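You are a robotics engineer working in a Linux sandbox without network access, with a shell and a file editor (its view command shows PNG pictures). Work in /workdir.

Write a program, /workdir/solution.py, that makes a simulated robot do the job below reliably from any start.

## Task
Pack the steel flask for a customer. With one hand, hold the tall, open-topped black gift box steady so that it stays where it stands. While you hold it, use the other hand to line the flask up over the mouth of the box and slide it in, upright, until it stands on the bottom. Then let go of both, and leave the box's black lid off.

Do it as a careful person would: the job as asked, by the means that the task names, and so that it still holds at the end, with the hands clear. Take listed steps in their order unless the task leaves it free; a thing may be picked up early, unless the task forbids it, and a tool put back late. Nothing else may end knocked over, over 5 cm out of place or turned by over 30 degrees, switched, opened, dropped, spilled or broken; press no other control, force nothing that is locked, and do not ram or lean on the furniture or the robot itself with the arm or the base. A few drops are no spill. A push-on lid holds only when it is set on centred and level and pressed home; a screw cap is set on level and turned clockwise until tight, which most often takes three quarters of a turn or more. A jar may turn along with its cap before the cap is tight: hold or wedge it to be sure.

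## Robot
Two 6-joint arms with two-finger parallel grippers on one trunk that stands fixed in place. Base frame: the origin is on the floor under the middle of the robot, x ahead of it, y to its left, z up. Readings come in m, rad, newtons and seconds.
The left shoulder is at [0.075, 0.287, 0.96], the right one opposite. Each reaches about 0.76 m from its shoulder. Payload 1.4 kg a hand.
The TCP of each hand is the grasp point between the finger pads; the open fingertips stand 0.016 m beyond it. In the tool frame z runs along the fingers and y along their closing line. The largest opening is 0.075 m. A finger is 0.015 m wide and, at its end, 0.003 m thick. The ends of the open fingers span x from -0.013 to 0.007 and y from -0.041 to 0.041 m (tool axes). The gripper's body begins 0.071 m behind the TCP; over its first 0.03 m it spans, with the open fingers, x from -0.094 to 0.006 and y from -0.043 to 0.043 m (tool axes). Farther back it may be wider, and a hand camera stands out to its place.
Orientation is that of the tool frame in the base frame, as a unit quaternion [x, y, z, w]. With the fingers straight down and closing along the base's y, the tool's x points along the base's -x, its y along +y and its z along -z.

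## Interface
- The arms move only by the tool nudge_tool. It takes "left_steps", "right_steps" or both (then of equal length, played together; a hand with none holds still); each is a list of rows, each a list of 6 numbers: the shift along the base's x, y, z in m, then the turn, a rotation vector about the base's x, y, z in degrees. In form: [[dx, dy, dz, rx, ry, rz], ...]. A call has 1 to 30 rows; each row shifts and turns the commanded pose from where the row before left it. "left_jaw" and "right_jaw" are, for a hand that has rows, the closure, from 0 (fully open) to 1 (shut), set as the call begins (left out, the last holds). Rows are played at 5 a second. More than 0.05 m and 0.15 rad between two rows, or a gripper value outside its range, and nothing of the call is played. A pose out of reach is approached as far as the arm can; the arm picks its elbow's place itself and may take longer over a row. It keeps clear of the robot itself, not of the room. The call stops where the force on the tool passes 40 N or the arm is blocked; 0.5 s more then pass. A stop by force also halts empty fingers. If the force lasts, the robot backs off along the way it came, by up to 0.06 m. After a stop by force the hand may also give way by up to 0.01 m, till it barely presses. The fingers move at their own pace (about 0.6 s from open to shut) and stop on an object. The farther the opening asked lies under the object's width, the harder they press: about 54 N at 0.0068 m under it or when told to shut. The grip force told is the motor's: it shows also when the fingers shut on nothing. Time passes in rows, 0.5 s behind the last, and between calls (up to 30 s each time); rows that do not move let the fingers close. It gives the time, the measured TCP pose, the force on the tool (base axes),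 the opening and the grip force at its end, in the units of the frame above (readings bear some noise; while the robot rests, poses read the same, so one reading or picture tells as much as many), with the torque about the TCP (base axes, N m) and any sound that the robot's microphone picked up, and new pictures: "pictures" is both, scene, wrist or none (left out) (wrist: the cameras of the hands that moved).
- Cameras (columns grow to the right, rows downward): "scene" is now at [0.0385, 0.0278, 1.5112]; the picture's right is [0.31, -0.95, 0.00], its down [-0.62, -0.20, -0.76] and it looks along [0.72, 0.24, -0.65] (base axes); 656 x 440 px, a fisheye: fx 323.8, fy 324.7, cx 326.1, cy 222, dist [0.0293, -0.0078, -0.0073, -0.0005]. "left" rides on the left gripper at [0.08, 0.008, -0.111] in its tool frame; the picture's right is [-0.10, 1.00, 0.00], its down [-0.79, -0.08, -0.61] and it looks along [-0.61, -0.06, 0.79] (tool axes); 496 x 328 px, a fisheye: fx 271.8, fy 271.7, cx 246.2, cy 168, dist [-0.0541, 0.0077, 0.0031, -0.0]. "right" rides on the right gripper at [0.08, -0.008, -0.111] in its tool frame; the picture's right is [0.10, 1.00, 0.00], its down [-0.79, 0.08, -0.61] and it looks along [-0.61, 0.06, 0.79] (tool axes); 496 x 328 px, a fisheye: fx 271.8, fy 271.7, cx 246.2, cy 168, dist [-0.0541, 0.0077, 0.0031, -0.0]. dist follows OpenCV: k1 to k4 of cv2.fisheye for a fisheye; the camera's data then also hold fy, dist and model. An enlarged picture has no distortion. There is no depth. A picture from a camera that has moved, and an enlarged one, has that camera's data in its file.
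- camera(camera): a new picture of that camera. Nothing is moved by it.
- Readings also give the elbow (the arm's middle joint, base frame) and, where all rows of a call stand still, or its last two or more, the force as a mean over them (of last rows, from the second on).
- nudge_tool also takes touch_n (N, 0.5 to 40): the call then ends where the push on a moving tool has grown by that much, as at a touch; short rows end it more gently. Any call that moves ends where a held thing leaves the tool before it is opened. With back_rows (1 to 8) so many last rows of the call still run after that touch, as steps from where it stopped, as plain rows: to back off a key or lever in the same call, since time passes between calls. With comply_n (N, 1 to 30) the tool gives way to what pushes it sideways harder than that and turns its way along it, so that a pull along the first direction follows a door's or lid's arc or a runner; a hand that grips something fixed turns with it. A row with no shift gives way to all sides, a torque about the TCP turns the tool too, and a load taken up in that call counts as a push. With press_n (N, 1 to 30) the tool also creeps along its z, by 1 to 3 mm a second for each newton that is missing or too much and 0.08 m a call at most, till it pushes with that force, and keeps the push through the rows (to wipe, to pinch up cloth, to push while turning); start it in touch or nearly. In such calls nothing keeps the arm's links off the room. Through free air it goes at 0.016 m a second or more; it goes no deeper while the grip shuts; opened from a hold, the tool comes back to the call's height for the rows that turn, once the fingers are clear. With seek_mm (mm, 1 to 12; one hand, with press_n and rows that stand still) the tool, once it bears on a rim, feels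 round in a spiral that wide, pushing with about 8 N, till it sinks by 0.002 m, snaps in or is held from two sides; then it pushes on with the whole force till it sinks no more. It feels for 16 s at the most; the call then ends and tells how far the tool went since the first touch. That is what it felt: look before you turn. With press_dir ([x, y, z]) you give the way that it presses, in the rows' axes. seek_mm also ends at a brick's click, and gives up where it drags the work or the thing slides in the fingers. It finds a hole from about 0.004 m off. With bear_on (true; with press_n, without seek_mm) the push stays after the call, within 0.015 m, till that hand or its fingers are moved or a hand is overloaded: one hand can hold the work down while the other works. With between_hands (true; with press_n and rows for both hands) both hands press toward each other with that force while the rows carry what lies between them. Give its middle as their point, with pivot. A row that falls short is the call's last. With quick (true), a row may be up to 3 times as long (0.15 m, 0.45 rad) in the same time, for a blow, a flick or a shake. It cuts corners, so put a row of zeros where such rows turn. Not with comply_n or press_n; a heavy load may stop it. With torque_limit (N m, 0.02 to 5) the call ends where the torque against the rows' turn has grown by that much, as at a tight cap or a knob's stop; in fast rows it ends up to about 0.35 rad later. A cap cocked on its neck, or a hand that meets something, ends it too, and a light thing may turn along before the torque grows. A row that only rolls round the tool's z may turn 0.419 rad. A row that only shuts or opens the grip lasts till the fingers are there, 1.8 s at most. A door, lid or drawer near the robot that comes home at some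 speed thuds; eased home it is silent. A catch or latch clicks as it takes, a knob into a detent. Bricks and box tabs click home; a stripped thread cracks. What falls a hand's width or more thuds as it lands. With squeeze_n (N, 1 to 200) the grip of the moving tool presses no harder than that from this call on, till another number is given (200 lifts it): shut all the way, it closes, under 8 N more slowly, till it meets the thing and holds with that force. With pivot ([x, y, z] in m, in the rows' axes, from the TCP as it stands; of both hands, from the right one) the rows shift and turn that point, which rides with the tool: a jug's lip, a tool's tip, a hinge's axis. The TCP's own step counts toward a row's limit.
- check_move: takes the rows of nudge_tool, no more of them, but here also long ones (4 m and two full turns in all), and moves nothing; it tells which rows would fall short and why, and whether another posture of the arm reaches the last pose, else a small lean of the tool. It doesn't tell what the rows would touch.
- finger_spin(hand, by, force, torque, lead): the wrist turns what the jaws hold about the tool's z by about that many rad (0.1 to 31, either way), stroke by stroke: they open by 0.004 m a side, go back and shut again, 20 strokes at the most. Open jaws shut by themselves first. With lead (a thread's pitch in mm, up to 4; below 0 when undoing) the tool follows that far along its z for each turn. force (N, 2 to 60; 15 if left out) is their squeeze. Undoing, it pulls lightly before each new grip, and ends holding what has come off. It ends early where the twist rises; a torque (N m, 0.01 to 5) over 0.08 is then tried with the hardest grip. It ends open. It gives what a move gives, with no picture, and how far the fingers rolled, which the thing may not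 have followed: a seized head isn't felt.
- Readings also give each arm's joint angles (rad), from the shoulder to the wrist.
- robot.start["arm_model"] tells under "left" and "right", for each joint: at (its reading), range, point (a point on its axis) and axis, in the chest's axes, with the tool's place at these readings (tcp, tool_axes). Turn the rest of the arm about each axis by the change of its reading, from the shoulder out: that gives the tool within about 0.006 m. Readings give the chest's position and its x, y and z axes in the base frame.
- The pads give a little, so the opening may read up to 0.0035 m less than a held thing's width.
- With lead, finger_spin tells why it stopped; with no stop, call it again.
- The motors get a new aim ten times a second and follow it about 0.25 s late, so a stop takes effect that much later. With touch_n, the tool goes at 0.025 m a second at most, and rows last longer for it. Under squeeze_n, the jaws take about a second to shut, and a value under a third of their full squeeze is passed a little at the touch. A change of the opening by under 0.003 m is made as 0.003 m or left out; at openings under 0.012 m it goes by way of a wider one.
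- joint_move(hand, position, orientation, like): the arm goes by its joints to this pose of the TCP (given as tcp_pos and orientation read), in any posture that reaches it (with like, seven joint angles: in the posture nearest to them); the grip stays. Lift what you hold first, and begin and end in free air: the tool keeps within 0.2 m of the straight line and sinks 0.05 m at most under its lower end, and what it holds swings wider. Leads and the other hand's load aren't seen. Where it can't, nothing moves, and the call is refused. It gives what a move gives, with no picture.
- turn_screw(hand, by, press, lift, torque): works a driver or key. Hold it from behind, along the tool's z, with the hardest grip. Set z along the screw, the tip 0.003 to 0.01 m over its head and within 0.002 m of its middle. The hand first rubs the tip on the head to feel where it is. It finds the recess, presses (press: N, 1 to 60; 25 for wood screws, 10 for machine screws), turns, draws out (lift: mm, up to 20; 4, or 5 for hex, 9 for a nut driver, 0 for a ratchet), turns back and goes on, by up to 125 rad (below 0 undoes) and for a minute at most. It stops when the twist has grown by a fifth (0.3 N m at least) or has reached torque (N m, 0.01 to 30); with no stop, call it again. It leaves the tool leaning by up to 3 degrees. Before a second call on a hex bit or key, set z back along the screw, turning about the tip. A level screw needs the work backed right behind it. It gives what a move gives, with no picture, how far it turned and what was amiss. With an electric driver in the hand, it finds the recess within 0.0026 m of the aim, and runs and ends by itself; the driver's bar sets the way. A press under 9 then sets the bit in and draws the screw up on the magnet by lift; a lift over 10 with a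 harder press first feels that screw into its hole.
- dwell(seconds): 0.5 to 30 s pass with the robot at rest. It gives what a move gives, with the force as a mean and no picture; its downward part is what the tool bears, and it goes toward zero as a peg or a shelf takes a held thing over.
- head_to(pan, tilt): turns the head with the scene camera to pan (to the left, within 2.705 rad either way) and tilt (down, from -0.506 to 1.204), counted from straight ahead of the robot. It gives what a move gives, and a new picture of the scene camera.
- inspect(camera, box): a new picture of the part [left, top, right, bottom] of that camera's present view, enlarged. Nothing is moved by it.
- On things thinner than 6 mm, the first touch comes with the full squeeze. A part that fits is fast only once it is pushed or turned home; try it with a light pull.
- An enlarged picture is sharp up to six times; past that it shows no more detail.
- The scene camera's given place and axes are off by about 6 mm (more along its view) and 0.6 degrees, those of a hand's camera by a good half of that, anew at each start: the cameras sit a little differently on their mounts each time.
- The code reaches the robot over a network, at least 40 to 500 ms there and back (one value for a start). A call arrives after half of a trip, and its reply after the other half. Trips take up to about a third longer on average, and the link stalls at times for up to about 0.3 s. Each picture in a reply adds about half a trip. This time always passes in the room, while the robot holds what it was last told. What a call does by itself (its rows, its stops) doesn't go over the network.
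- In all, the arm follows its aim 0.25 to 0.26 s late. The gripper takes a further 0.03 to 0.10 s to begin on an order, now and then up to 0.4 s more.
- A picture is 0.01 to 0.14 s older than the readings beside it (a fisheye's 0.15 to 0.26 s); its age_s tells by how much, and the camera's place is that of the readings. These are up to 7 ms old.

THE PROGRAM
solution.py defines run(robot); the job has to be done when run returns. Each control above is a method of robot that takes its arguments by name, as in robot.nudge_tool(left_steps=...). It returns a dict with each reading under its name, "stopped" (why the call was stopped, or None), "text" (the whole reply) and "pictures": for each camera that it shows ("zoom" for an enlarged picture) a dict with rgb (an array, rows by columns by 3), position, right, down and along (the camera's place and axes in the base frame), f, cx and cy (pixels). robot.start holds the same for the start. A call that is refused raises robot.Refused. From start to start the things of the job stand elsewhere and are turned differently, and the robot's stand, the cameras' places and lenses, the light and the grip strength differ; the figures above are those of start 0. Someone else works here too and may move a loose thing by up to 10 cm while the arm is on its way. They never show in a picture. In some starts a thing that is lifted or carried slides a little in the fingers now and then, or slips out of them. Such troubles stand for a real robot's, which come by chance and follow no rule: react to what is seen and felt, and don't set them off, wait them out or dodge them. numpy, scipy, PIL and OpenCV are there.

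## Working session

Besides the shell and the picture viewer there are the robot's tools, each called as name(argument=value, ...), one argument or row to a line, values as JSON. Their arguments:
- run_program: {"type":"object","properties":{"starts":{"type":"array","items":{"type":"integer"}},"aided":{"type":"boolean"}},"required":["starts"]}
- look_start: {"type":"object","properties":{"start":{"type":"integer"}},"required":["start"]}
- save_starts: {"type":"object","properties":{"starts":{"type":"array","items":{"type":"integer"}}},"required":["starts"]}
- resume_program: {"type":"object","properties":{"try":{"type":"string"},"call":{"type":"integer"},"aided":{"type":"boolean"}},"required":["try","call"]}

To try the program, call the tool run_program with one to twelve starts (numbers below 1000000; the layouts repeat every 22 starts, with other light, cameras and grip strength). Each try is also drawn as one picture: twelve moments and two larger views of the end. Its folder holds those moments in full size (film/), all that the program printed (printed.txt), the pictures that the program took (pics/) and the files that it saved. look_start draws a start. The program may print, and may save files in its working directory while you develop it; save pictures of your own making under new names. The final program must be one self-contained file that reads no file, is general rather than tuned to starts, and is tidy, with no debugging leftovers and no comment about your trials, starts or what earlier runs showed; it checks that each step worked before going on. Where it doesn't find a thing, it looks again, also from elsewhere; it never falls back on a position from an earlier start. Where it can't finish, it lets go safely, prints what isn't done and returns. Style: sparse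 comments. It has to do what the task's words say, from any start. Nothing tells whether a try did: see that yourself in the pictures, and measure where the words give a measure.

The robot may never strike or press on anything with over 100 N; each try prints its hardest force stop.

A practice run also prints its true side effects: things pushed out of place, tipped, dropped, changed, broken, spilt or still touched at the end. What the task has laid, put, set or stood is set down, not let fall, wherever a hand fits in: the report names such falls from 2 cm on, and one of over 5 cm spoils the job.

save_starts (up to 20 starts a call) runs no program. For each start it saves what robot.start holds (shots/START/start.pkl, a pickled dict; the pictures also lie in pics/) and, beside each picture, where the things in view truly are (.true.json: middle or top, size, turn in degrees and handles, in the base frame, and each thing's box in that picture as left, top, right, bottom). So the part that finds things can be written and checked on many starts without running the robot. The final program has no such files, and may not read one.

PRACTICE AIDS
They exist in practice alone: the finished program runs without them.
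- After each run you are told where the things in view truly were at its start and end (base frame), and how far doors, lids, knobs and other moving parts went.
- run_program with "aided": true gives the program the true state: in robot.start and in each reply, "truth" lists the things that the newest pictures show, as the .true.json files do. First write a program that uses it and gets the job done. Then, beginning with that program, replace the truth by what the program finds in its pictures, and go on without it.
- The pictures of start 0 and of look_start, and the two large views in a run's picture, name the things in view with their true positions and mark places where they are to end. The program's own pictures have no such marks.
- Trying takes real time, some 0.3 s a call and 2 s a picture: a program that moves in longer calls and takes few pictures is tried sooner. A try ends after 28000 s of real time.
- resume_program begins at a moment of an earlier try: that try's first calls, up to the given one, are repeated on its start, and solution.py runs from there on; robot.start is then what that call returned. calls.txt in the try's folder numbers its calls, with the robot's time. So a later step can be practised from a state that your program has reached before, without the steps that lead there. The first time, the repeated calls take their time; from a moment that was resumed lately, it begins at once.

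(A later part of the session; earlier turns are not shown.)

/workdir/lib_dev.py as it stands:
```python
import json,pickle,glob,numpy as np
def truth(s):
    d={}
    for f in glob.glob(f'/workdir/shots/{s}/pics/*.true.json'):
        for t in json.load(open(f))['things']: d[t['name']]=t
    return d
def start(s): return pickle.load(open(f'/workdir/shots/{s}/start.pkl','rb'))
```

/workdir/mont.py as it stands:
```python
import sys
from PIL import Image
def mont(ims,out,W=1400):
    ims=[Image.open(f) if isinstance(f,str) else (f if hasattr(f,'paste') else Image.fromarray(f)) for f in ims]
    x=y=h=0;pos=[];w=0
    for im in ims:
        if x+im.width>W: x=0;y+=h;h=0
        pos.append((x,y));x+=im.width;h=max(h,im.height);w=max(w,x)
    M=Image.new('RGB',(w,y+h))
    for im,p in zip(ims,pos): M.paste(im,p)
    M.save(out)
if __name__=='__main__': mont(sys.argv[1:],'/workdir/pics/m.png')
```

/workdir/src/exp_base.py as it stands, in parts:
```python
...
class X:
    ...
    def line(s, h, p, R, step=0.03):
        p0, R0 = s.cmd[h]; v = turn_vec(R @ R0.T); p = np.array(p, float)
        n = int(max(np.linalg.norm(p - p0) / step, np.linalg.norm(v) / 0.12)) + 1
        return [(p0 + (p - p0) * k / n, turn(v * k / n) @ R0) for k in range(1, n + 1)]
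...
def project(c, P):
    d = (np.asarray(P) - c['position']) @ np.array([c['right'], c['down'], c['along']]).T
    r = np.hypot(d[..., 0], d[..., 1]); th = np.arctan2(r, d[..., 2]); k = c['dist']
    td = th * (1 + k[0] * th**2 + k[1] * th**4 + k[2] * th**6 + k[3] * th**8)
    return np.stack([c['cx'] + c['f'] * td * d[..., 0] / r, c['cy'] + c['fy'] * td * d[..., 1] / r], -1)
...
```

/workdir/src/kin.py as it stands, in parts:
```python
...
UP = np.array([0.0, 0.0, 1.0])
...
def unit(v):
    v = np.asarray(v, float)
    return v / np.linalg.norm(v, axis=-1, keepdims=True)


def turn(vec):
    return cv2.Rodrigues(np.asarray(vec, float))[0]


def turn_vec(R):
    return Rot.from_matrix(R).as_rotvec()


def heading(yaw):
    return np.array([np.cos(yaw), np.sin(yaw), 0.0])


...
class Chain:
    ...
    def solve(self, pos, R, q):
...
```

View /workdir/pics/m.png

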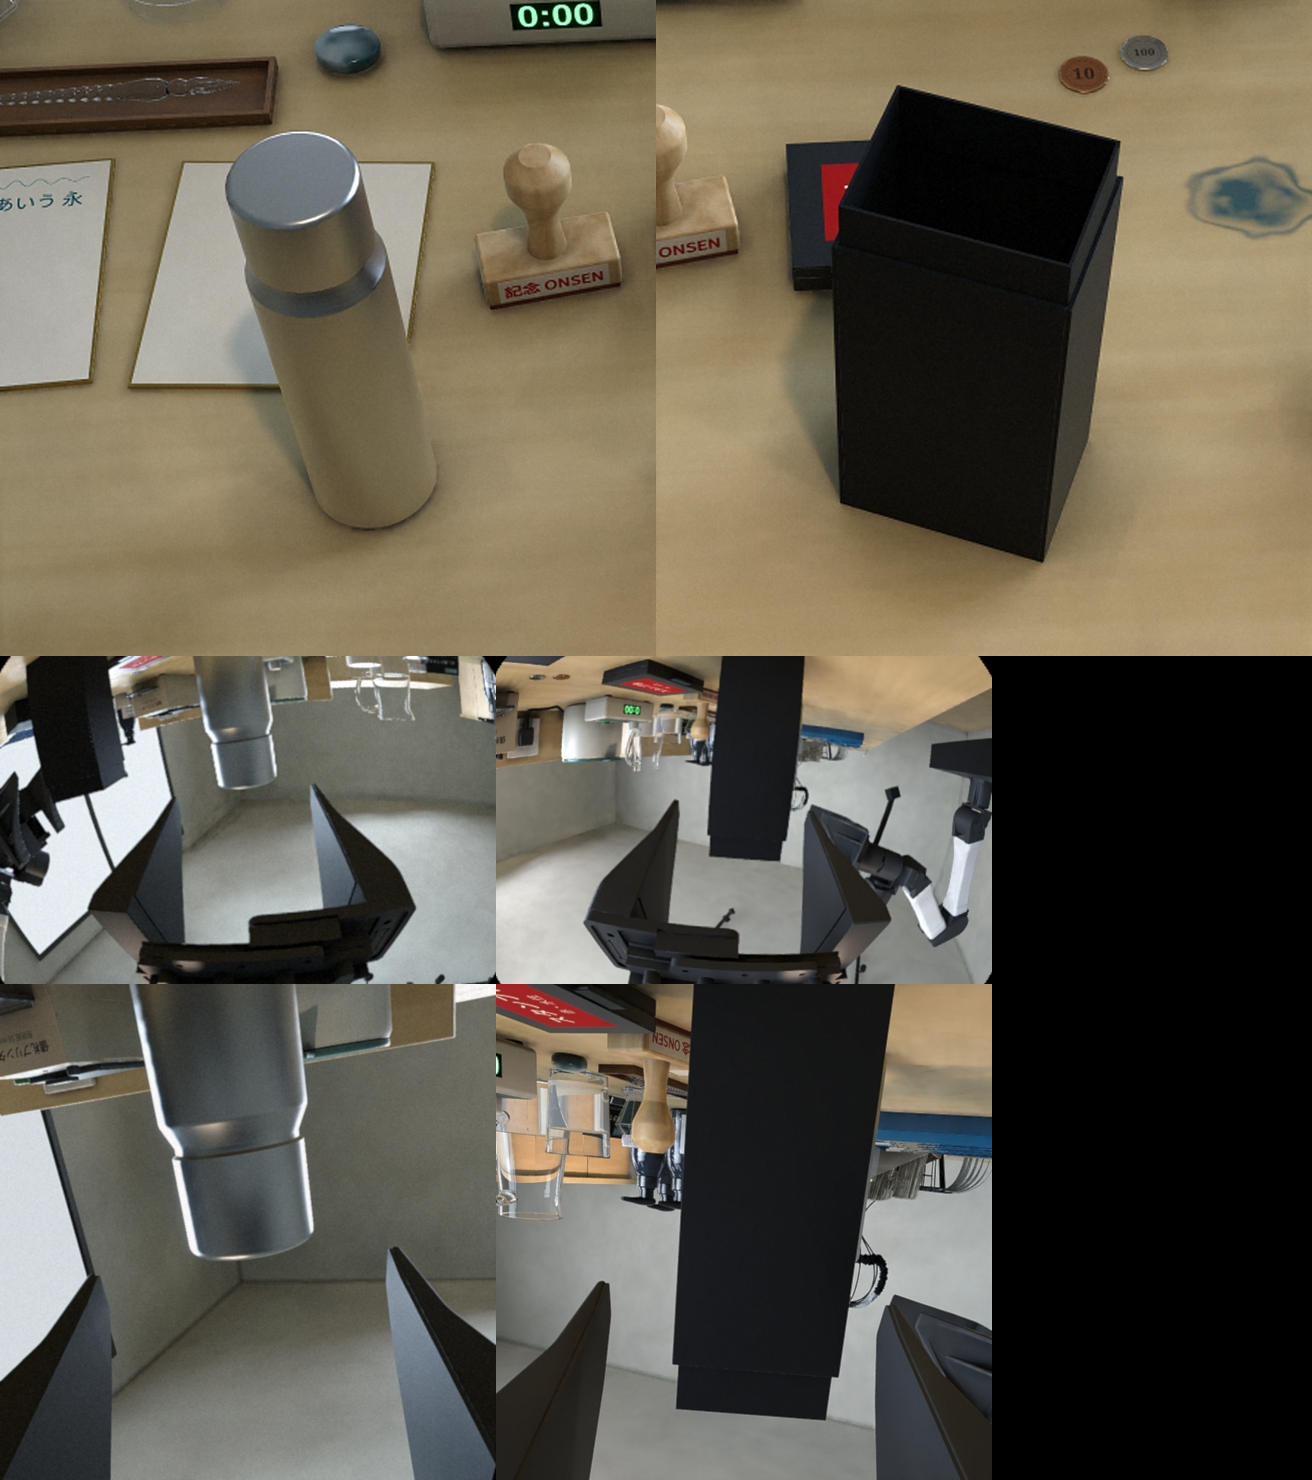

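```bash
cd /workdir; cat > t2.py <<'E'
from lib_dev import *
from mont import mont
exec(open('src/kin.py').read()); exec(open('src/exp_base.py').read())
acc={}
for s in range(22):
    st=start(s)
    for h in ('left','right'):
        c=st['pictures'][h]; p=np.array(st[h+'_tcp_pos']); R=Rot.from_quat(st[h+'_orientation']).as_matrix()
        if s<5: print(s,h,R.T@(c['position']-p),R.T@c['along'],R.T@c['right'],c['f'],c['cx'],c['cy'],c['rgb'].shape, st['pictures']['scene']['f'])
        for sg in (1,-1):
            zz,xx=np.meshgrid(np.arange(-0.09,0.03,0.0002),np.arange(-0.08,0.02,0.0002))
            P=np.stack([xx,0*xx+sg*0.0375,zz],-1)@R.T+p
            uv=project(c,P).astype(np.float32)
            acc.setdefault(sg,[]).append(cv2.remap(c['rgb'],uv[...,0],uv[...,1],cv2.INTER_CUBIC))
ims=[]
for sg in (1,-1):
    for im in (np.median(acc[sg],0),acc[sg][10]):
        im=(255*(im/255.)**0.6).astype(np.uint8); im[::50,::4]=(255,0,0); im[::4,::50]=(255,0,0); im[400]=(0,255,0); im[:,450]=(0,255,0); ims.append(im)
mont(ims,'pics/m.png')
E
python3 t2.py
```

```text
0 left [ 0.0802  0.0097 -0.1106] [-0.6081 -0.0591  0.7916] [-0.0972  0.9952 -0.0004] 271.8 246.2 168.0 (328, 496, 3) 323.8
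0 right [ 0.0799 -0.0087 -0.1116] [-0.6087  0.0613  0.7911] [ 0.0983  0.9952 -0.0015] 271.8 246.2 168.0 (328, 496, 3) 323.8
1 left [ 0.0803  0.0099 -0.1103] [-0.6079 -0.0612  0.7916] [-0.0971  0.9953  0.0022] 271.8 246.2 168.0 (328, 496, 3) 323.8
1 right [ 0.0797 -0.0084 -0.1115] [-0.6086  0.059   0.7913] [0.0971 0.9953 0.0005] 271.8 246.2 168.0 (328, 496, 3) 323.8
2 left [ 0.0805  0.0097 -0.1104] [-0.6102 -0.0587  0.7901] [-0.0968  0.9953 -0.0009] 271.8 246.2 168.0 (328, 496, 3) 323.8
2 right [ 0.0801 -0.0084 -0.1115] [-0.6101  0.0601  0.7901] [ 0.0976  0.9952 -0.0003] 271.8 246.2 168.0 (328, 496, 3) 323.8
3 left [ 0.0801  0.0098 -0.1104] [-0.6099 -0.0598  0.7902] [-0.0968  0.9952  0.0007] 271.8 246.2 168.0 (328, 496, 3) 323.8
3 right [ 0.0798 -0.0086 -0.1116] [-0.6103  0.0613  0.7898] [ 0.0985  0.9952 -0.0011] 271.8 246.2 168.0 (328, 496, 3) 323.8
4 left [ 0.0803  0.0097 -0.1099] [-0.6098 -0.0582  0.7904] [-0.0968  0.9952 -0.0014] 271.8 246.2 168.0 (328, 496, 3) 323.8
4 right [ 0.0801 -0.0084 -0.1115] [-0.6098  0.0605  0.7903] [ 0.0969  0.9952 -0.0014] 271.8 246.2 168.0 (328, 496, 3) 323.8
```

View /workdir/pics/m.png

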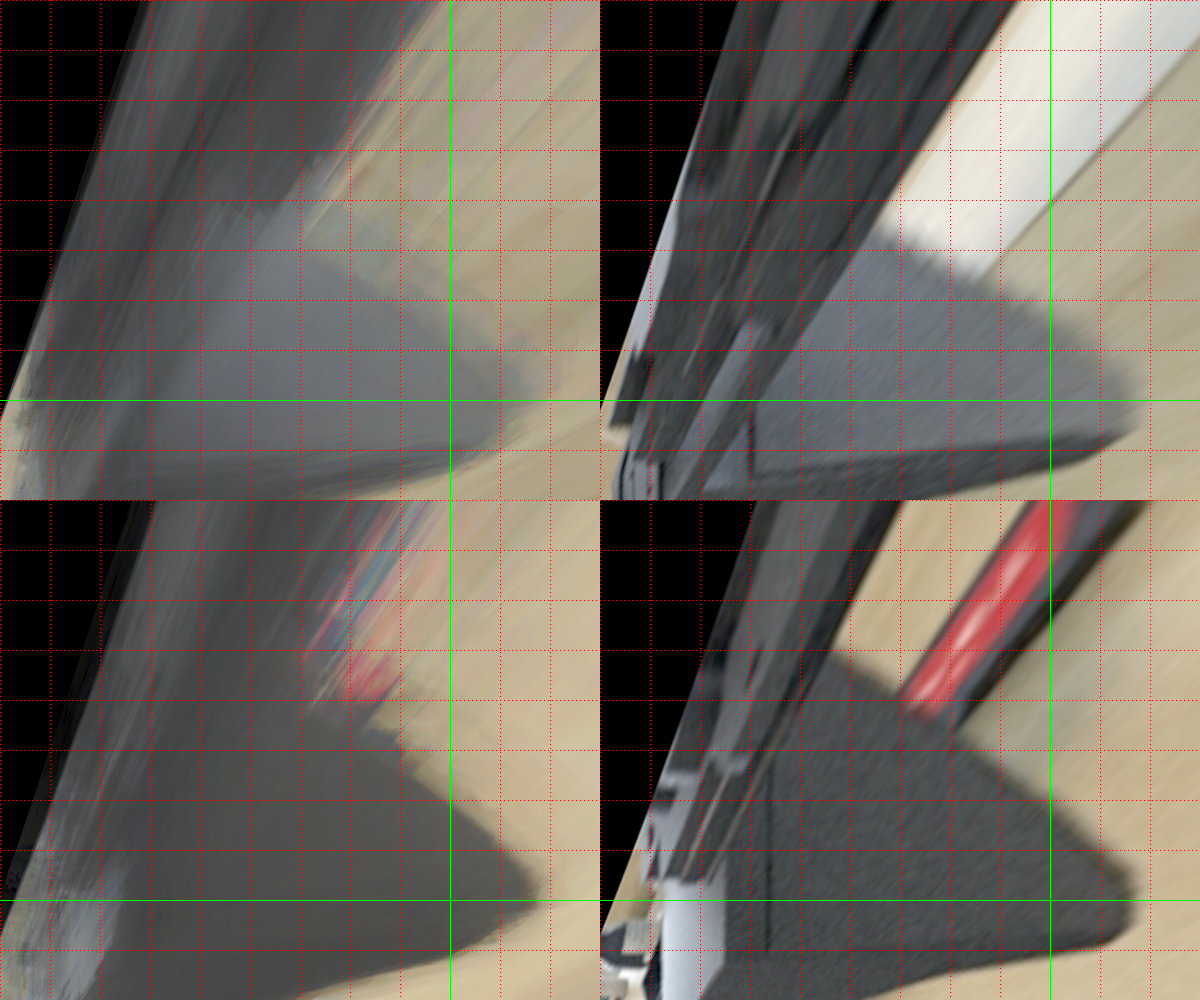

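```bash
cd /workdir
cat > t3.py <<'E'
from lib_dev import *
from mont import mont
exec(open('src/kin.py').read()); exec(open('src/exp_base.py').read())
ims=[]
for s,h in ((9,'right'),):
    im=start(s)['pictures'][h]['rgb'][100:,40:460]
    im=cv2.resize((255*(im/255.)**0.55).astype(np.uint8),None,fx=3,fy=3,interpolation=cv2.INTER_CUBIC); ims.append(im)
for h in ('left','right'):
    a=np.mean([start(s)['pictures'][h]['rgb'] for s in range(22)],0).astype(np.uint8); ims.append(a)
mont(ims,'pics/m.png')
E
python3 t3.py
```

```text
(no output)
```

View /workdir/pics/m.png

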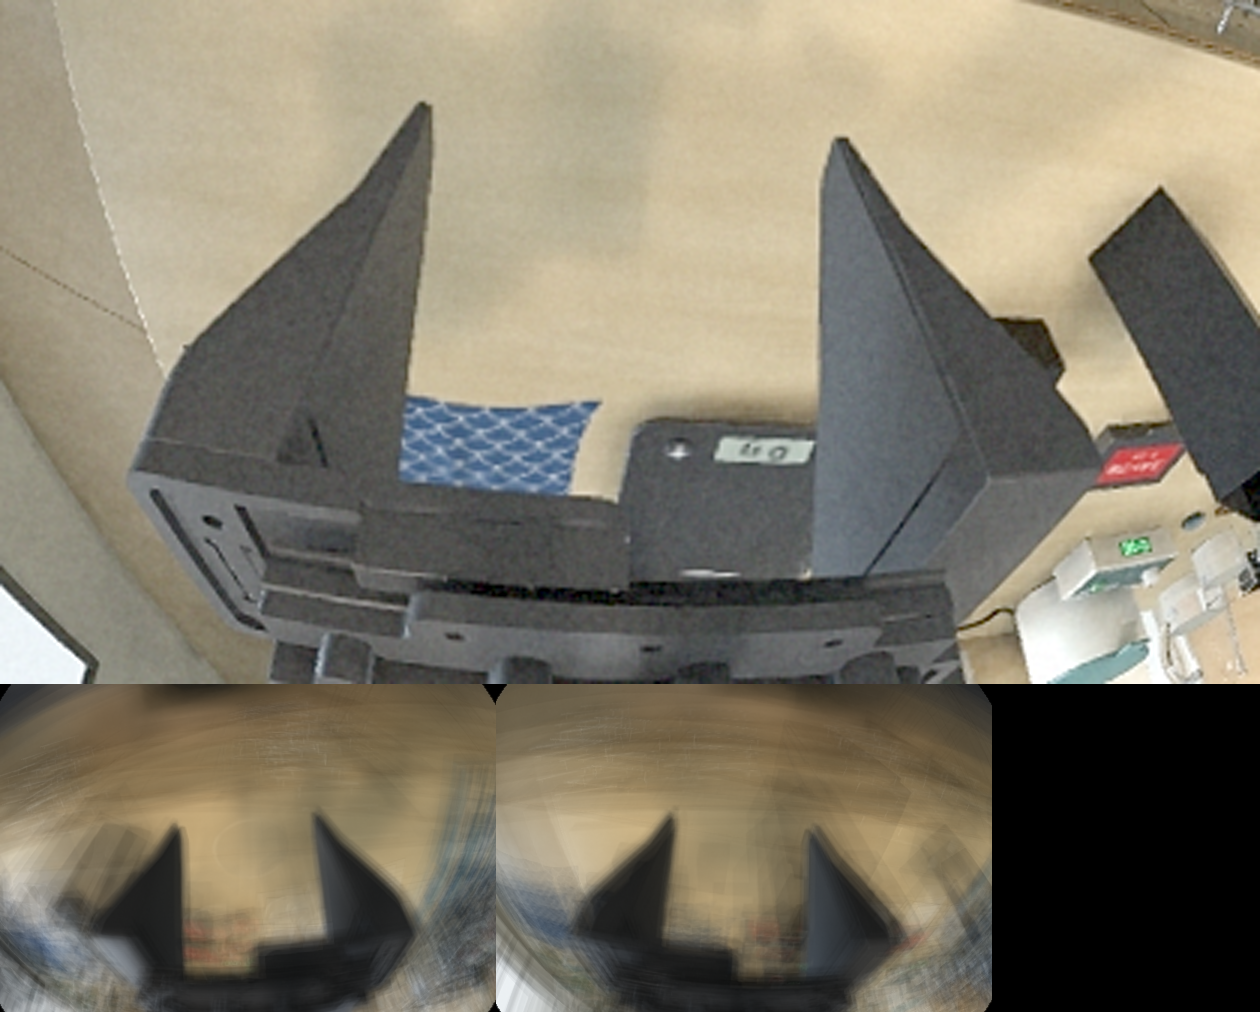

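```bash
cd /workdir; cat > src/vis.py <<'E'


class View:
    """A picture with its camera model and colour gradients."""

    def __init__(self, pic):
        self.rgb = np.asarray(pic["rgb"])
        self.size = np.array(self.rgb.shape[1::-1])
        self.origin = np.array(pic["position"], float)
        self.axes = Rot.from_matrix([pic["right"], pic["down"], pic["along"]]).as_matrix()
        self.f = np.array([pic["f"], pic.get("fy", pic["f"])])
        self.centre = np.array([pic["cx"], pic["cy"]])
        self.dist = pic["dist"] if pic.get("model") == "fisheye" else None
        self.tone = cv2.GaussianBlur(np.sqrt(self.rgb.astype(np.float32) + 8), (0, 0), 1.0)
        self.gx = cv2.Sobel(self.tone, -1, 1, 0, scale=0.125)
        self.gy = cv2.Sobel(self.tone, -1, 0, 1, scale=0.125)
        self.hidden = np.zeros(self.rgb.shape[:2], np.uint8)

    def project(self, points):
        d = (points - self.origin) @ self.axes.T
        if self.dist is None:
            return self.centre + self.f * d[..., :2] / np.maximum(d[..., 2:], 1e-4)
        r = np.linalg.norm(d[..., :2], axis=-1, keepdims=True) + 1e-9
        a = np.arctan2(r, d[..., 2:])
        return self.centre + self.f * d[..., :2] / r * a * np.polyval([*self.dist[::-1], 1], np.minimum(a, 1.4) ** 2)

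    def sees(self, uv):
        inside = ((uv > 3) & (uv < self.size - 4)).all(-1)
        u, v = np.moveaxis(np.clip(uv, 0, self.size - 1).astype(int), -1, 0)
        return inside & (self.hidden[v, u] == 0)

    def scale(self, point):
        return self.f[0] / np.linalg.norm(point - self.origin)

    def trace(self, shape, pos, R):
        """The visible outline: points, pixels, outward normals, weights and dark-inside flags."""
        rows = shape((self.origin - pos) @ R)
        points = rows[:, :3] @ R.T + pos
        uv = self.project(points)
        along = unit(self.project(points + 1e-4 * rows[:, 3:6] @ R.T) - uv + 1e-9)
        keep = self.sees(uv)
        normal = along[:, ::-1] * [1, -1]
        return points[keep], uv[keep], normal[keep], rows[keep, 6], rows[keep, 7] > 0

    def edges(self, uv, normal, dark, reach):
        """Offsets and strengths (0 to 1) of the edges that cross each normal."""
        steps = np.arange(-reach - 1, reach + 2)
        along = normal[:, ::-1] * [-1, 1]
        n, t = normal[:, None, :, None], along[:, None, :, None]
        across = aside = 0
        for k in (-3, -1, 1, 3):
            grid = (uv[:, None] + steps[:, None] * normal[:, None] + k * along[:, None]).astype(np.float32)
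            g = np.stack([cv2.remap(im, grid, None, cv2.INTER_LINEAR) for im in (self.gx, self.gy)], 2)
            across, aside = across + (g * n).sum(2) / 4, aside + (g * t).sum(2) / 4
        size, off = np.linalg.norm(across, axis=-1), np.linalg.norm(aside, axis=-1)
        strength = edge_strength(size) * (size ** 2 / (size ** 2 + off ** 2 + 1e-9)) ** 4
        strength = strength * np.where(dark[:, None] & (across.sum(-1) < 0), 0.2, 1.0)
        a, b, c = size[:, :-2], size[:, 1:-1], size[:, 2:]
        peak = (b > a) & (b >= c)
        offset = steps[1:-1] + peak * 0.5 * (c - a) / np.maximum(2 * b - a - c, 1e-9)
        return offset, strength[:, 1:-1] * peak

    def edge_maps(self, cell):
        """For 24 directions of the normal, the edge strength near each cell: of either sign, and dark inside."""
        cols, rows = self.size // cell
        total = (self.gx ** 2 + self.gy ** 2).sum(-1) + 1e-9
        strength = edge_strength(np.sqrt(total))
        xx, xy, yy = [(a * b).sum(-1) / total for a, b in ((self.gx, self.gx), (self.gx, self.gy), (self.gy, self.gy))]
        sx, sy = self.gx.sum(-1), self.gy.sum(-1)
        maps = np.zeros((2, 24, rows, cols), np.float32)
        for k in range(24):
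            c, s = float(np.cos(k * np.pi / 12)), float(np.sin(k * np.pi / 12))
            m = strength * cv2.pow(c * c * xx + 2 * c * s * xy + s * s * yy, 8) * (c * sx + s * sy > 0)
            m = cv2.dilate(cv2.blur(m, (3, 3)), np.ones((cell | 1, cell | 1), np.uint8))
            maps[1, k] = cv2.resize(m[:rows * cell, :cols * cell], (cols, rows), interpolation=cv2.INTER_AREA)
        maps[0] = np.maximum(maps[1], np.roll(maps[1], 12, 0))
        return maps - 0.7 * maps.mean(1, keepdims=True)


def edge_strength(size):
    return 0.6 * size ** 2 / (size ** 2 + 0.17 ** 2) + 0.4 * size / (size + 0.8)


def direction_bin(normal):
    return np.round(np.arctan2(normal[..., 1], normal[..., 0]) * 12 / np.pi).astype(int) % 24


class Guess:
    """A pose, and how well it is known: information over a shift (m) and a turn (rad)."""

    def __init__(self, pos, R, shift=1.0, tilt=1.0, spin=None, info=None):
        self.pos, self.R = np.array(pos, float), R
        spread = np.r_[np.broadcast_to(shift, 3), tilt, tilt, tilt if spin is None else spin]
        self.info = np.diag(spread ** -2.0) if info is None else info
        self.support = 0.0

    def offset(self, pos, R):
        return np.r_[pos - self.pos, cv2.Rodrigues(R @ self.R.T)[0].ravel()]

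    def surprise(self, other):
        d = self.offset(other.pos, other.R)
        return float(d @ self.info @ d)


def fit(views, shape, prior, begin=None, widths=(5.0, 2.5, 1.3)):
    """Pulls a shape's outline onto the nearest edges. support is the share of it that lies on edges."""
    pos, R = begin or (prior.pos, prior.R)
    for width in widths:
        parts = []
        for view in views:
            points, uv, normal, weight, dark = view.trace(shape, pos, R)
            if len(points) < 8:
                continue
            slope = np.stack([((view.project(points + 1e-5 * e) - uv) * normal).sum(1) / 1e-5 for e in np.eye(3)], 1)
            J = np.hstack([slope, np.cross(points - pos, slope)])
            parts.append((J, weight, *view.edges(uv, normal, dark, int(3 * width) + 2)))
        if not parts:
            return Guess(pos, R, info=prior.info)
        J, weight, offset, strength = map(np.concatenate, zip(*parts))
        step, index = np.zeros(6), np.arange(len(J))
        for _ in range(5):
            match = strength * np.exp(-0.5 * ((offset - (J @ step)[:, None]) / width) ** 2)
            best = match.argmax(1)
            w = weight * match[index, best] / (1.0 + width) ** 2
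            info = prior.info + (J.T * w) @ J
            step = np.linalg.solve(info, (J.T * w) @ offset[index, best] - prior.info @ prior.offset(pos, R))
        pos, R = pos + step[:3], turn(step[3:]) @ R
    found = Guess(pos, R, info=info)
    found.support = float(weight @ match[index, best] / (weight.sum() + 3))
    return found


def search(view, shape, prior, begins, reach):
    """Slides each beginning pose's outline up to reach (m) across the picture and fits the best matches."""
    scale = view.scale(prior.pos)
    cell = int(np.clip(0.0015 * scale, 2, 6))
    n = int(reach * scale / cell) + 1
    maps = np.pad(view.edge_maps(cell), [(0, 0), (0, 0), (n, n + 1), (n, n + 1)])
    grid = np.stack(np.meshgrid(*[np.arange(-n, n + 1)] * 2), -1)
    matches = []
    for pos, R in begins:
        _, uv, normal, weight, dark = view.trace(shape, pos, R)
        score = np.zeros(grid.shape[:2], np.float32)
        for (u, v), k, w, d in zip((uv // cell).astype(int), direction_bin(normal), weight, dark):
            score += w * maps[int(d), k, v:v + 2 * n + 1, u:u + 2 * n + 1]
        score = score / (weight.sum() + 3) - 0.04 * (grid ** 2).sum(-1) / n ** 2
        slope = np.stack([view.project(pos + 1e-4 * a) - view.project(pos) for a in view.axes[:2]], 1) / 1e-4
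        for _ in range(2):
            best = np.unravel_index(score.argmax(), score.shape)
            matches.append((score[best], pos + np.linalg.solve(slope, grid[best] * cell) @ view.axes[:2], R))
            score[np.linalg.norm(grid - grid[best], axis=-1) < 4] = -1
    matches.sort(key=lambda m: -m[0])
    fits = [fit([view], shape, prior, m[1:]) for m in matches[:8]]
    best = max(fits, key=lambda g: g.support - 0.003 * prior.surprise(g))
    return fit([view], shape, prior, (best.pos, best.R), (2.5, 1.3))


def stroke(a, b, weight=1.0, eye=None, inner=None, gap=0.003):
    """Outline rows along a line. With inner, a point on its dark side, it runs so that the normal points away from that."""
    a, b = np.array(a, float), np.array(b, float)
    if inner is not None and np.cross(b - a, a - eye) @ (inner - a) > 0:
        a, b = b, a
    n = max(1, int(np.linalg.norm(b - a) / gap))
    points = a + (b - a) * ((np.arange(n) + 0.5) / n)[:, None]
    return np.hstack([points, np.tile([*unit(b - a), weight, inner is not None], (n, 1))])


def arc(radius, z, middle, half, weight=1.0):
    a = middle + np.linspace(-half, half, max(2, int(2 * half * radius / 0.0025)))
    c, s, one = np.cos(a), np.sin(a), np.ones(len(a))
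    return np.column_stack([radius * c, radius * s, z * one, -s, c, 0 * one, weight * one, 0 * one])
E
cat > t4.py <<'E'
from lib_dev import *
from mont import mont
exec(open('src/kin.py').read()); exec(open('src/vis.py').read())
np.set_printoptions(precision=4,suppress=True,linewidth=150)
S=dict(rc=0.023,hc=0.036,hs=0.048,fil=0.002,fb=0.002,rb=0.026,H=0.186, bx=0.0425,by=0.032,nx=0.040,ny=0.0295,hn=0.019,HB=0.176)
def flask_outline(eye):
    far,toward=np.hypot(*eye[:2]),np.arctan2(eye[1],eye[0]); rows=[]
    for r,top,bot in ((S['rc'],-0.003,-S['hc']+0.001),(S['rb'],-S['hs']-0.002,-S['H']+0.003)):
        for sg in (1,-1):
            p=r*heading(toward+sg*np.arccos(r/far)); rows.append(stroke(p+UP*top,p+UP*bot))
    def rounded(r,z,f,sg,mid,half):
        a=arc(r-f,z-sg*f,mid,half); n=unit(np.cross(a[:,3:6],eye-a[:,:3])); n*=np.sign(n[:,2:])*sg; a[:,:3]+=f*n; return a
    if eye[2]>0: rows.append(rounded(S['rc'],0,S['fil'],1,toward+np.pi,1.45))
    else: rows.append(rounded(S['rc'],0,S['fil'],1,toward,1.25))
    rows.append(arc(S['rc']-0.0005,-S['hc'],toward,1.2))
    rows.append(rounded(S['rb'],-S['H'],S['fb'],-1,toward,1.4))
    return np.vstack(rows)
def box_outline(eye):
    rows=[]
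    for (hx,hy),top,bot in (((S['nx'],S['ny']),0,-S['hn']),((S['bx'],S['by']),-S['hn'],-S['HB'])):
        c=np.array([[hx,-hy,0],[hx,hy,0],[-hx,hy,0],[-hx,-hy,0]]); mid=UP*(top+bot)/2
        front=[eye[0]>hx,eye[1]>hy,eye[0]<-hx,eye[1]<-hy]
        for i in range(4):
            a,b=c[i],c[(i+1)%4]
            if front[i]!=front[i-1]: rows.append(stroke(a+UP*top,a+UP*bot,1,eye,mid))
            if top==0 and front[i]!=(eye[2]>0): rows.append(stroke(a,b,1,eye,mid))
            if top<0 and front[i]: rows.append(stroke(a+UP*bot,b+UP*bot,1,eye,mid))
    return np.vstack(rows)
def draw(view,shape,g,im=None,col=(255,0,0)):
    im=(255*(view.rgb/255.)**0.7).astype(np.uint8) if im is None else im
    _,uv,n,w,d=view.trace(shape,g.pos,g.R)
    for p,q in zip(uv,n):
        cv2.line(im,tuple((p*16).astype(int).tolist()),tuple(((p+3*q)*16).astype(int).tolist()),col,1,cv2.LINE_AA,4)
    return im
if __name__=='__main__':
    T=truth(5); ims=[]
    Fp=np.array(T['steel flask']['centre'])+UP*0.093; Bp=np.array(T['tall gift box']['centre'])+UP*0.088; BR=turn(UP*np.radians(70))
    import time
    for f,shape,p,R,t in (('01',flask_outline,Fp,np.eye(3),0.01),('02',box_outline,Bp,BR,0.01),('04',flask_outline,Fp,np.eye(3),0.07),('05',box_outline,Bp,BR,0.07)):
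        t0=time.time()
        v=View(pickle.load(open(f'runs/003_start5/{f}_zoom.pkl','rb'))['pictures']['zoom'])
        ray=unit(p-v.origin)
        g=search(v,shape,Guess(p,R,0.015,t,0.07),[(p+ray*d,turn(ray*a*t)@R) for d in (-.02,-0.01,0,0.01,.02) for a in (-1,-.5,0,.5,1)],0.03)
        print(g.pos-p,np.degrees(turn_vec(g.R@R.T)),g.support,np.sqrt(np.diag(np.linalg.inv(g.info))),time.time()-t0)
        ims.append(draw(v,shape,g))
    mont(ims,'pics/m.png')
E
python3 t4.py
```

```text
[-0.0016  0.0035 -0.0015] [ 0.0925 -0.5845 -0.0029] 0.6020604043427741 [0.0017 0.0006 0.0018 0.0021 0.004  0.0699] 0.37790775299072266
[ 0.0019  0.0037 -0.003 ] [-0.1248  0.0212  0.6379] 0.8145581758734162 [0.0015 0.0002 0.0014 0.0014 0.0043 0.005 ] 0.39234304428100586
[ 0.0126  0.0006 -0.0022] [-3.8474  0.8347  0.0096] 0.7331437856683778 [0.0011 0.0004 0.0004 0.0086 0.0194 0.0699] 0.1900622844696045
[-0.0076  0.0042  0.0211] [ 1.7362 -1.4736  0.8331] 0.8449276739136206 [0.0009 0.0015 0.0004 0.0131 0.004  0.0282] 0.22552013397216797
```

View /workdir/pics/m.png

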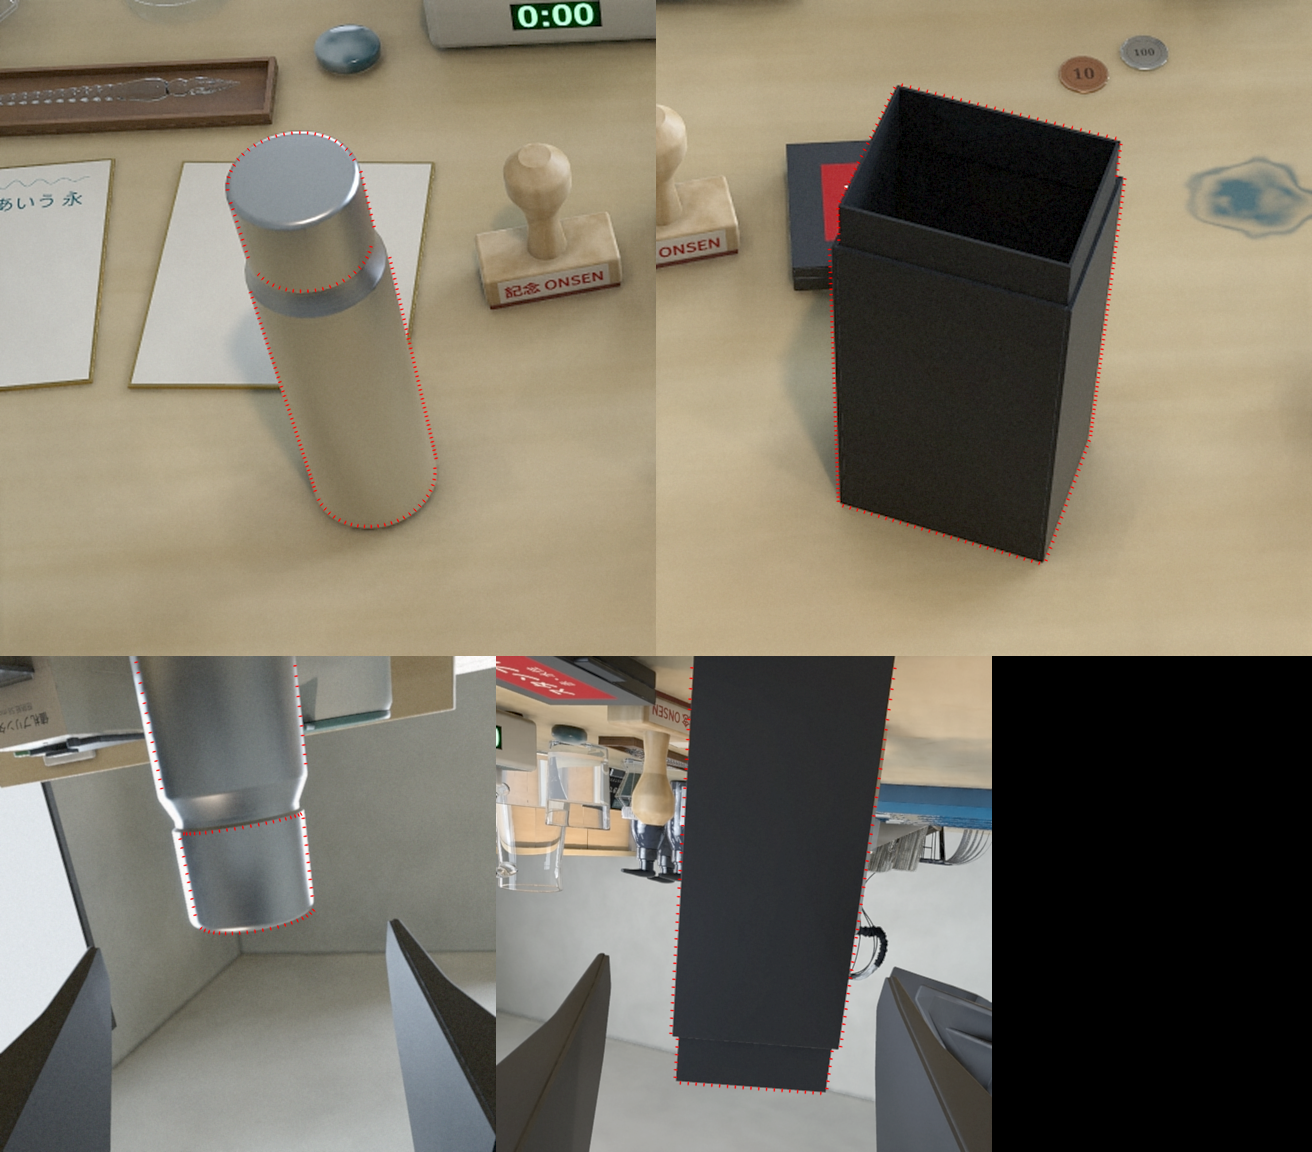

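save_starts(
  starts=[22,23,24,25,26,27,28,29,30,31,32,33,34,35,36,37,38,39,40,41],
)

```text
shots/22: start.pkl, pics/000_scene.true.json, pics/000_right.true.json, pics/000_left.true.json
shots/23: start.pkl, pics/000_scene.true.json, pics/000_right.true.json, pics/000_left.true.json
shots/24: start.pkl, pics/000_scene.true.json, pics/000_right.true.json, pics/000_left.true.json
shots/25: start.pkl, pics/000_scene.true.json, pics/000_right.true.json, pics/000_left.true.json
shots/26: start.pkl, pics/000_scene.true.json, pics/000_right.true.json, pics/000_left.true.json
shots/27: start.pkl, pics/000_scene.true.json, pics/000_right.true.json, pics/000_left.true.json
shots/28: start.pkl, pics/000_scene.true.json, pics/000_right.true.json, pics/000_left.true.json
shots/29: start.pkl, pics/000_scene.true.json, pics/000_right.true.json, pics/000_left.true.json
shots/30: start.pkl, pics/000_scene.true.json, pics/000_right.true.json, pics/000_left.true.json
shots/31: start.pkl, pics/000_scene.true.json, pics/000_right.true.json, pics/000_left.true.json
shots/32: start.pkl, pics/000_scene.true.json, pics/000_right.true.json, pics/000_left.true.json
shots/33: start.pkl, pics/000_scene.true.json, pics/000_right.true.json, pics/000_left.true.json
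shots/34: start.pkl, pics/000_scene.true.json, pics/000_right.true.json, pics/000_left.true.json
shots/35: start.pkl, pics/000_scene.true.json, pics/000_right.true.json, pics/000_left.true.json
shots/36: start.pkl, pics/000_scene.true.json, pics/000_right.true.json, pics/000_left.true.json
shots/37: start.pkl, pics/000_scene.true.json, pics/000_right.true.json, pics/000_left.true.json
shots/38: start.pkl, pics/000_scene.true.json, pics/000_right.true.json, pics/000_left.true.json
shots/39: start.pkl, pics/000_scene.true.json, pics/000_right.true.json, pics/000_left.true.json
shots/40: start.pkl, pics/000_scene.true.json, pics/000_right.true.json, pics/000_left.true.json
shots/41: start.pkl, pics/000_scene.true.json, pics/000_right.true.json, pics/000_left.true.json
```

```bash
cd /workdir; cat > t5.py <<'E'
from t4 import *
def tool_view(st,h):
    c=dict(st['pictures'][h]); p=np.array(st[h+'_tcp_pos']); R=Rot.from_quat(st[h+'_orientation']).as_matrix()
    c['position']=R.T@(c['position']-p)
    for k in ('right','down','along'): c[k]=R.T@c[k]
    return View(c)
def ray(v,uv):
    K=np.array([[v.f[0],0,v.centre[0]],[0,v.f[1],v.centre[1]],[0,0,1]])
    x=cv2.fisheye.undistortPoints(np.array([[uv]],float),K,np.array(v.dist))[0,0]; return np.r_[x,1]@v.axes
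if __name__=='__main__':
    print({(start(s)['pictures']['left']['f'],start(s)['pictures']['scene']['f']) for s in range(42)})
    for s in (0,22,1,23,12,34): print(s,[(truth(s)[k]['centre'],truth(s)[k]['yaw']) for k in ('tall gift box','steel flask')])
    v=tool_view(start(9),'right')
    def hit(px,n,d):
        r=ray(v,((px[0]+.5)/3-.5+40,(px[1]+.5)/3-.5+100)); n=np.array(n); return 1000*(v.origin+r*(d-n@v.origin)/(n@r))
    for px in [(420,103),(431,105),(355,190),(182,352),(130,468),(833,138),(846,139),(905,228),(1055,385),(1098,468),(988,475)]: print(px,hit(px,(1,0,0.12),0.007))
    for px in [(434,150),(400,480)]: print(px,hit(px,(0,1,0),-0.0375))
    for px in [(821,180),(815,570)]: print(px,hit(px,(0,1,0),0.0375))
    for px in [(400,483),(617,502),(632,578),(812,578)]: print(px,hit(px,(0,0,1),-0.064))
E
python3 t5.py
```

```text
{(271.8, 323.8)}
0 [([0.619, -0.17, 0.891], -99.0), ([0.429, 0.184, 0.896], -168.0)]
22 [([0.619, -0.17, 0.894], -99.0), ([0.429, 0.184, 0.899], -168.0)]
1 [([0.566, 0.037, 0.89], 52.0), ([0.523, 0.228, 0.895], -114.0)]
23 [([0.566, 0.037, 0.896], 52.0), ([0.523, 0.228, 0.901], -114.0)]
12 [([0.411, -0.296, 0.881], 177.0), ([0.528, 0.136, 0.886], -83.0)]
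34 [([0.411, -0.296, 0.894], 177.0), ([0.528, 0.136, 0.899], -83.0)]
(420, 103) [  5.7992 -36.4445  10.0068]
(431, 105) [  5.8638 -34.3251   9.4682]
(355, 190) [  9.5322 -39.7266 -21.1019]
(182, 352) [ 14.0458 -51.0084 -58.715 ]
(130, 468) [ 16.1474 -49.9366 -76.228 ]
(833, 138) [ 5.7816 38.0726 10.1532]
(846, 139) [ 5.7606 40.6891 10.328 ]
(905, 228) [  9.351   42.5491 -19.592 ]
(1055, 385) [ 13.5975  53.2912 -54.9788]
(1098, 468) [ 15.3325  53.0879 -69.4379]
(988, 475) [ 15.2885  37.3648 -69.0708]
(434, 150) [-15.0653 -37.5     25.8525]
(400, 480) [-54.1398 -37.5    -28.937 ]
(821, 180) [-2.6579 37.5     8.5679]
(815, 570) [-42.3871  37.5    -50.4494]
(400, 483) [  2.2778 -25.2702 -64.    ]
(617, 502) [  2.2844  -1.0049 -64.    ]
(632, 578) [-17.5963   2.9052 -64.    ]
(812, 578) [-17.7186  27.6311 -64.    ]
```

```bash
cd /workdir; cat > t6.py <<'E'
from t5 import *
names='xa za t0 xb zb xc zk tk zo to ze xr xq te'.split()
P0=np.array([5.3,14,2.6,-7,16,-46,-19,3.7,-56,14.5,-71,2.3,-17.6,14.3])*1e-3
SIG=np.array([0.3,3,1,3,0.3,5,3,1,3,2,3,3,3,2])*1e-3
def segs(P,side):
    xa,za,t0,xb,zb,xc,zk,tk,zo,to,ze,xr,xq,te=P; w=0.0375; X=lambda z:0.007-0.12*z; out=[]
    for s in (1,-1):
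        pts=np.array([(xc,w,-0.036),(xb,w,zb),(xa,w,za),(xa,w+t0,za),(X(zk),w+tk,zk),(X(zo),w+to,zo),(X(ze),w+te,ze)])*[1,s,1]
        for i,n in enumerate((20,3,1,8,14,5)): out.append((pts[i],pts[i+1],np.array([0.012,s*(w+0.002),-0.05]),n))
    out.append((np.array([xr,-0.024*side,-0.064]),np.array([xr,-0.005*side,-0.064]),np.array([-0.03,0,-0.08]),10))
    out.append((np.array([xq,0.004*side,-0.064]),np.array([xq,0.024*side,-0.064]),np.array([-0.03,0,-0.08]),8))
    return out
def rows(P,side,eye):
    return np.vstack([stroke(a,b,1,eye,i,np.linalg.norm(b-a)/(n+.01)) for a,b,i,n in segs(P,side)])
if __name__=='__main__':
  V=[(tool_view(start(s),h),1 if h=='right' else -1) for s in range(42) for h in ('left','right')]
  P=P0.copy(); G=[None]*len(V)
  for it in range(6):
    A=np.diag(SIG**-2.);b=A@(P0-P)
    for i,(v,side) in enumerate(V):
        def shape(eye,P=P):
            r=rows(P,side,v.origin); r[:,:3]-=v.origin; return r
        pr=Guess(v.origin,np.eye(3),0.003,0.004)
        g=G[i]=search(v,shape,pr,[(v.origin,np.eye(3))],0.01) if False else max((fit([v],shape,pr,(v.origin+d,np.eye(3)),(6,3,1.5,1)) for d in [np.zeros(3),*np.eye(3)*.003,*np.eye(3)*-.003]),key=lambda g:g.support) if it<2 else fit([v],shape,pr,(G[i].pos,G[i].R),(1.5,0.8))
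        r=shape(None); pts=r[:,:3]@g.R.T+g.pos; uv=v.project(pts); n=unit(v.project(pts+1e-4*r[:,3:6]@g.R.T)-uv)[:,::-1]*[1,-1]
        off,st=v.edges(uv,n,np.ones(len(uv),bool),5); m=st*np.exp(-.5*(off/(2 if it<3 else .8))**2); k=m.argmax(1); ix=np.arange(len(k)); w=m[ix,k]; d=off[ix,k]
        sl=np.stack([((v.project(pts+1e-5*e)-uv)*n).sum(1)/1e-5 for e in np.eye(3)],1); J=np.hstack([sl,np.cross(pts-g.pos,sl)])
        K=np.stack([((v.project(shape(None,P+1e-6*e)[:,:3]@g.R.T+g.pos)-uv)*n).sum(1)/1e-6 for e in np.eye(len(P))],1)
        H=(J.T*w)@J+pr.info; C=(K.T*w)@J; hb=(J.T*w)@d-pr.info@pr.offset(g.pos,g.R)
        A+=(K.T*w)@K-C@np.linalg.solve(H,C.T); b+=(K.T*w)@d-C@np.linalg.solve(H,hb)
    P=P+np.linalg.solve(A,b); print(np.round(P*1000,1),np.mean([g.support for g in G]))
  for side in (1,-1):
    D=np.array([np.r_[1000*(g.pos-v.origin),np.degrees(turn_vec(g.R))] for g,(v,s) in zip(G,V) if s==side]); print(side,D.mean(0),D.std(0),np.abs(D).max(0))
  o=np.argsort([g.support for g in G]); print([round(G[i].support,2) for i in o[:10]])
  ims=[]
  for i in (o[0],o[1],o[40],o[60]):
    v,side=V[i]
    def shape(eye):
        r=rows(P,side,v.origin); r[:,:3]-=v.origin; return r
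    ims.append(cv2.resize(draw(v,shape,G[i])[110:,60:440],None,fx=1.7,fy=1.7))
  mont(ims,'pics/m.png')
E
python3 t6.py
```

```text
[  6.7  14.5   2.4  -5.6  15.9 -42.1 -14.3   5.8 -54.2  17.  -71.2   7.1 -13.3  16.9] 0.5478507145743594
[  6.7  14.9   2.5  -5.9  15.8 -41.8 -14.    6.1 -55.2  17.6 -71.2   8.  -12.3  16.7] 0.6519305825142245
[  6.6  15.1   2.6  -6.1  15.7 -41.8 -13.9   6.1 -55.6  17.7 -71.4   8.2 -12.1  16.5] 0.6337453238368136
[  6.5  15.1   2.6  -6.2  15.6 -41.5 -14.1   6.1 -55.8  17.7 -71.5   7.9 -12.3  16.4] 0.6338865893604269
[  6.5  15.1   2.6  -6.3  15.5 -41.5 -14.1   6.1 -55.8  17.7 -71.5   7.9 -12.3  16.4] 0.6343011152354732
[  6.5  15.2   2.6  -6.3  15.5 -41.5 -14.1   6.1 -55.8  17.7 -71.5   8.  -12.3  16.4] 0.6342373008213527
1 [-0.7881 -0.7738 -1.7537 -0.047  -0.0118  0.0522] [3.2843 2.1868 2.6477 0.0994 0.0744 0.0312] [9.6998 4.8213 6.7357 0.2798 0.1735 0.1144]
-1 [ 0.2059  2.1598 -0.3077  0.1121 -0.0149 -0.072 ] [2.9433 1.5979 3.3449 0.1001 0.067  0.0435] [7.5529 5.9416 8.2784 0.3361 0.1759 0.173 ]
[0.46, 0.46, 0.47, 0.47, 0.48, 0.49, 0.52, 0.52, 0.52, 0.53]
```

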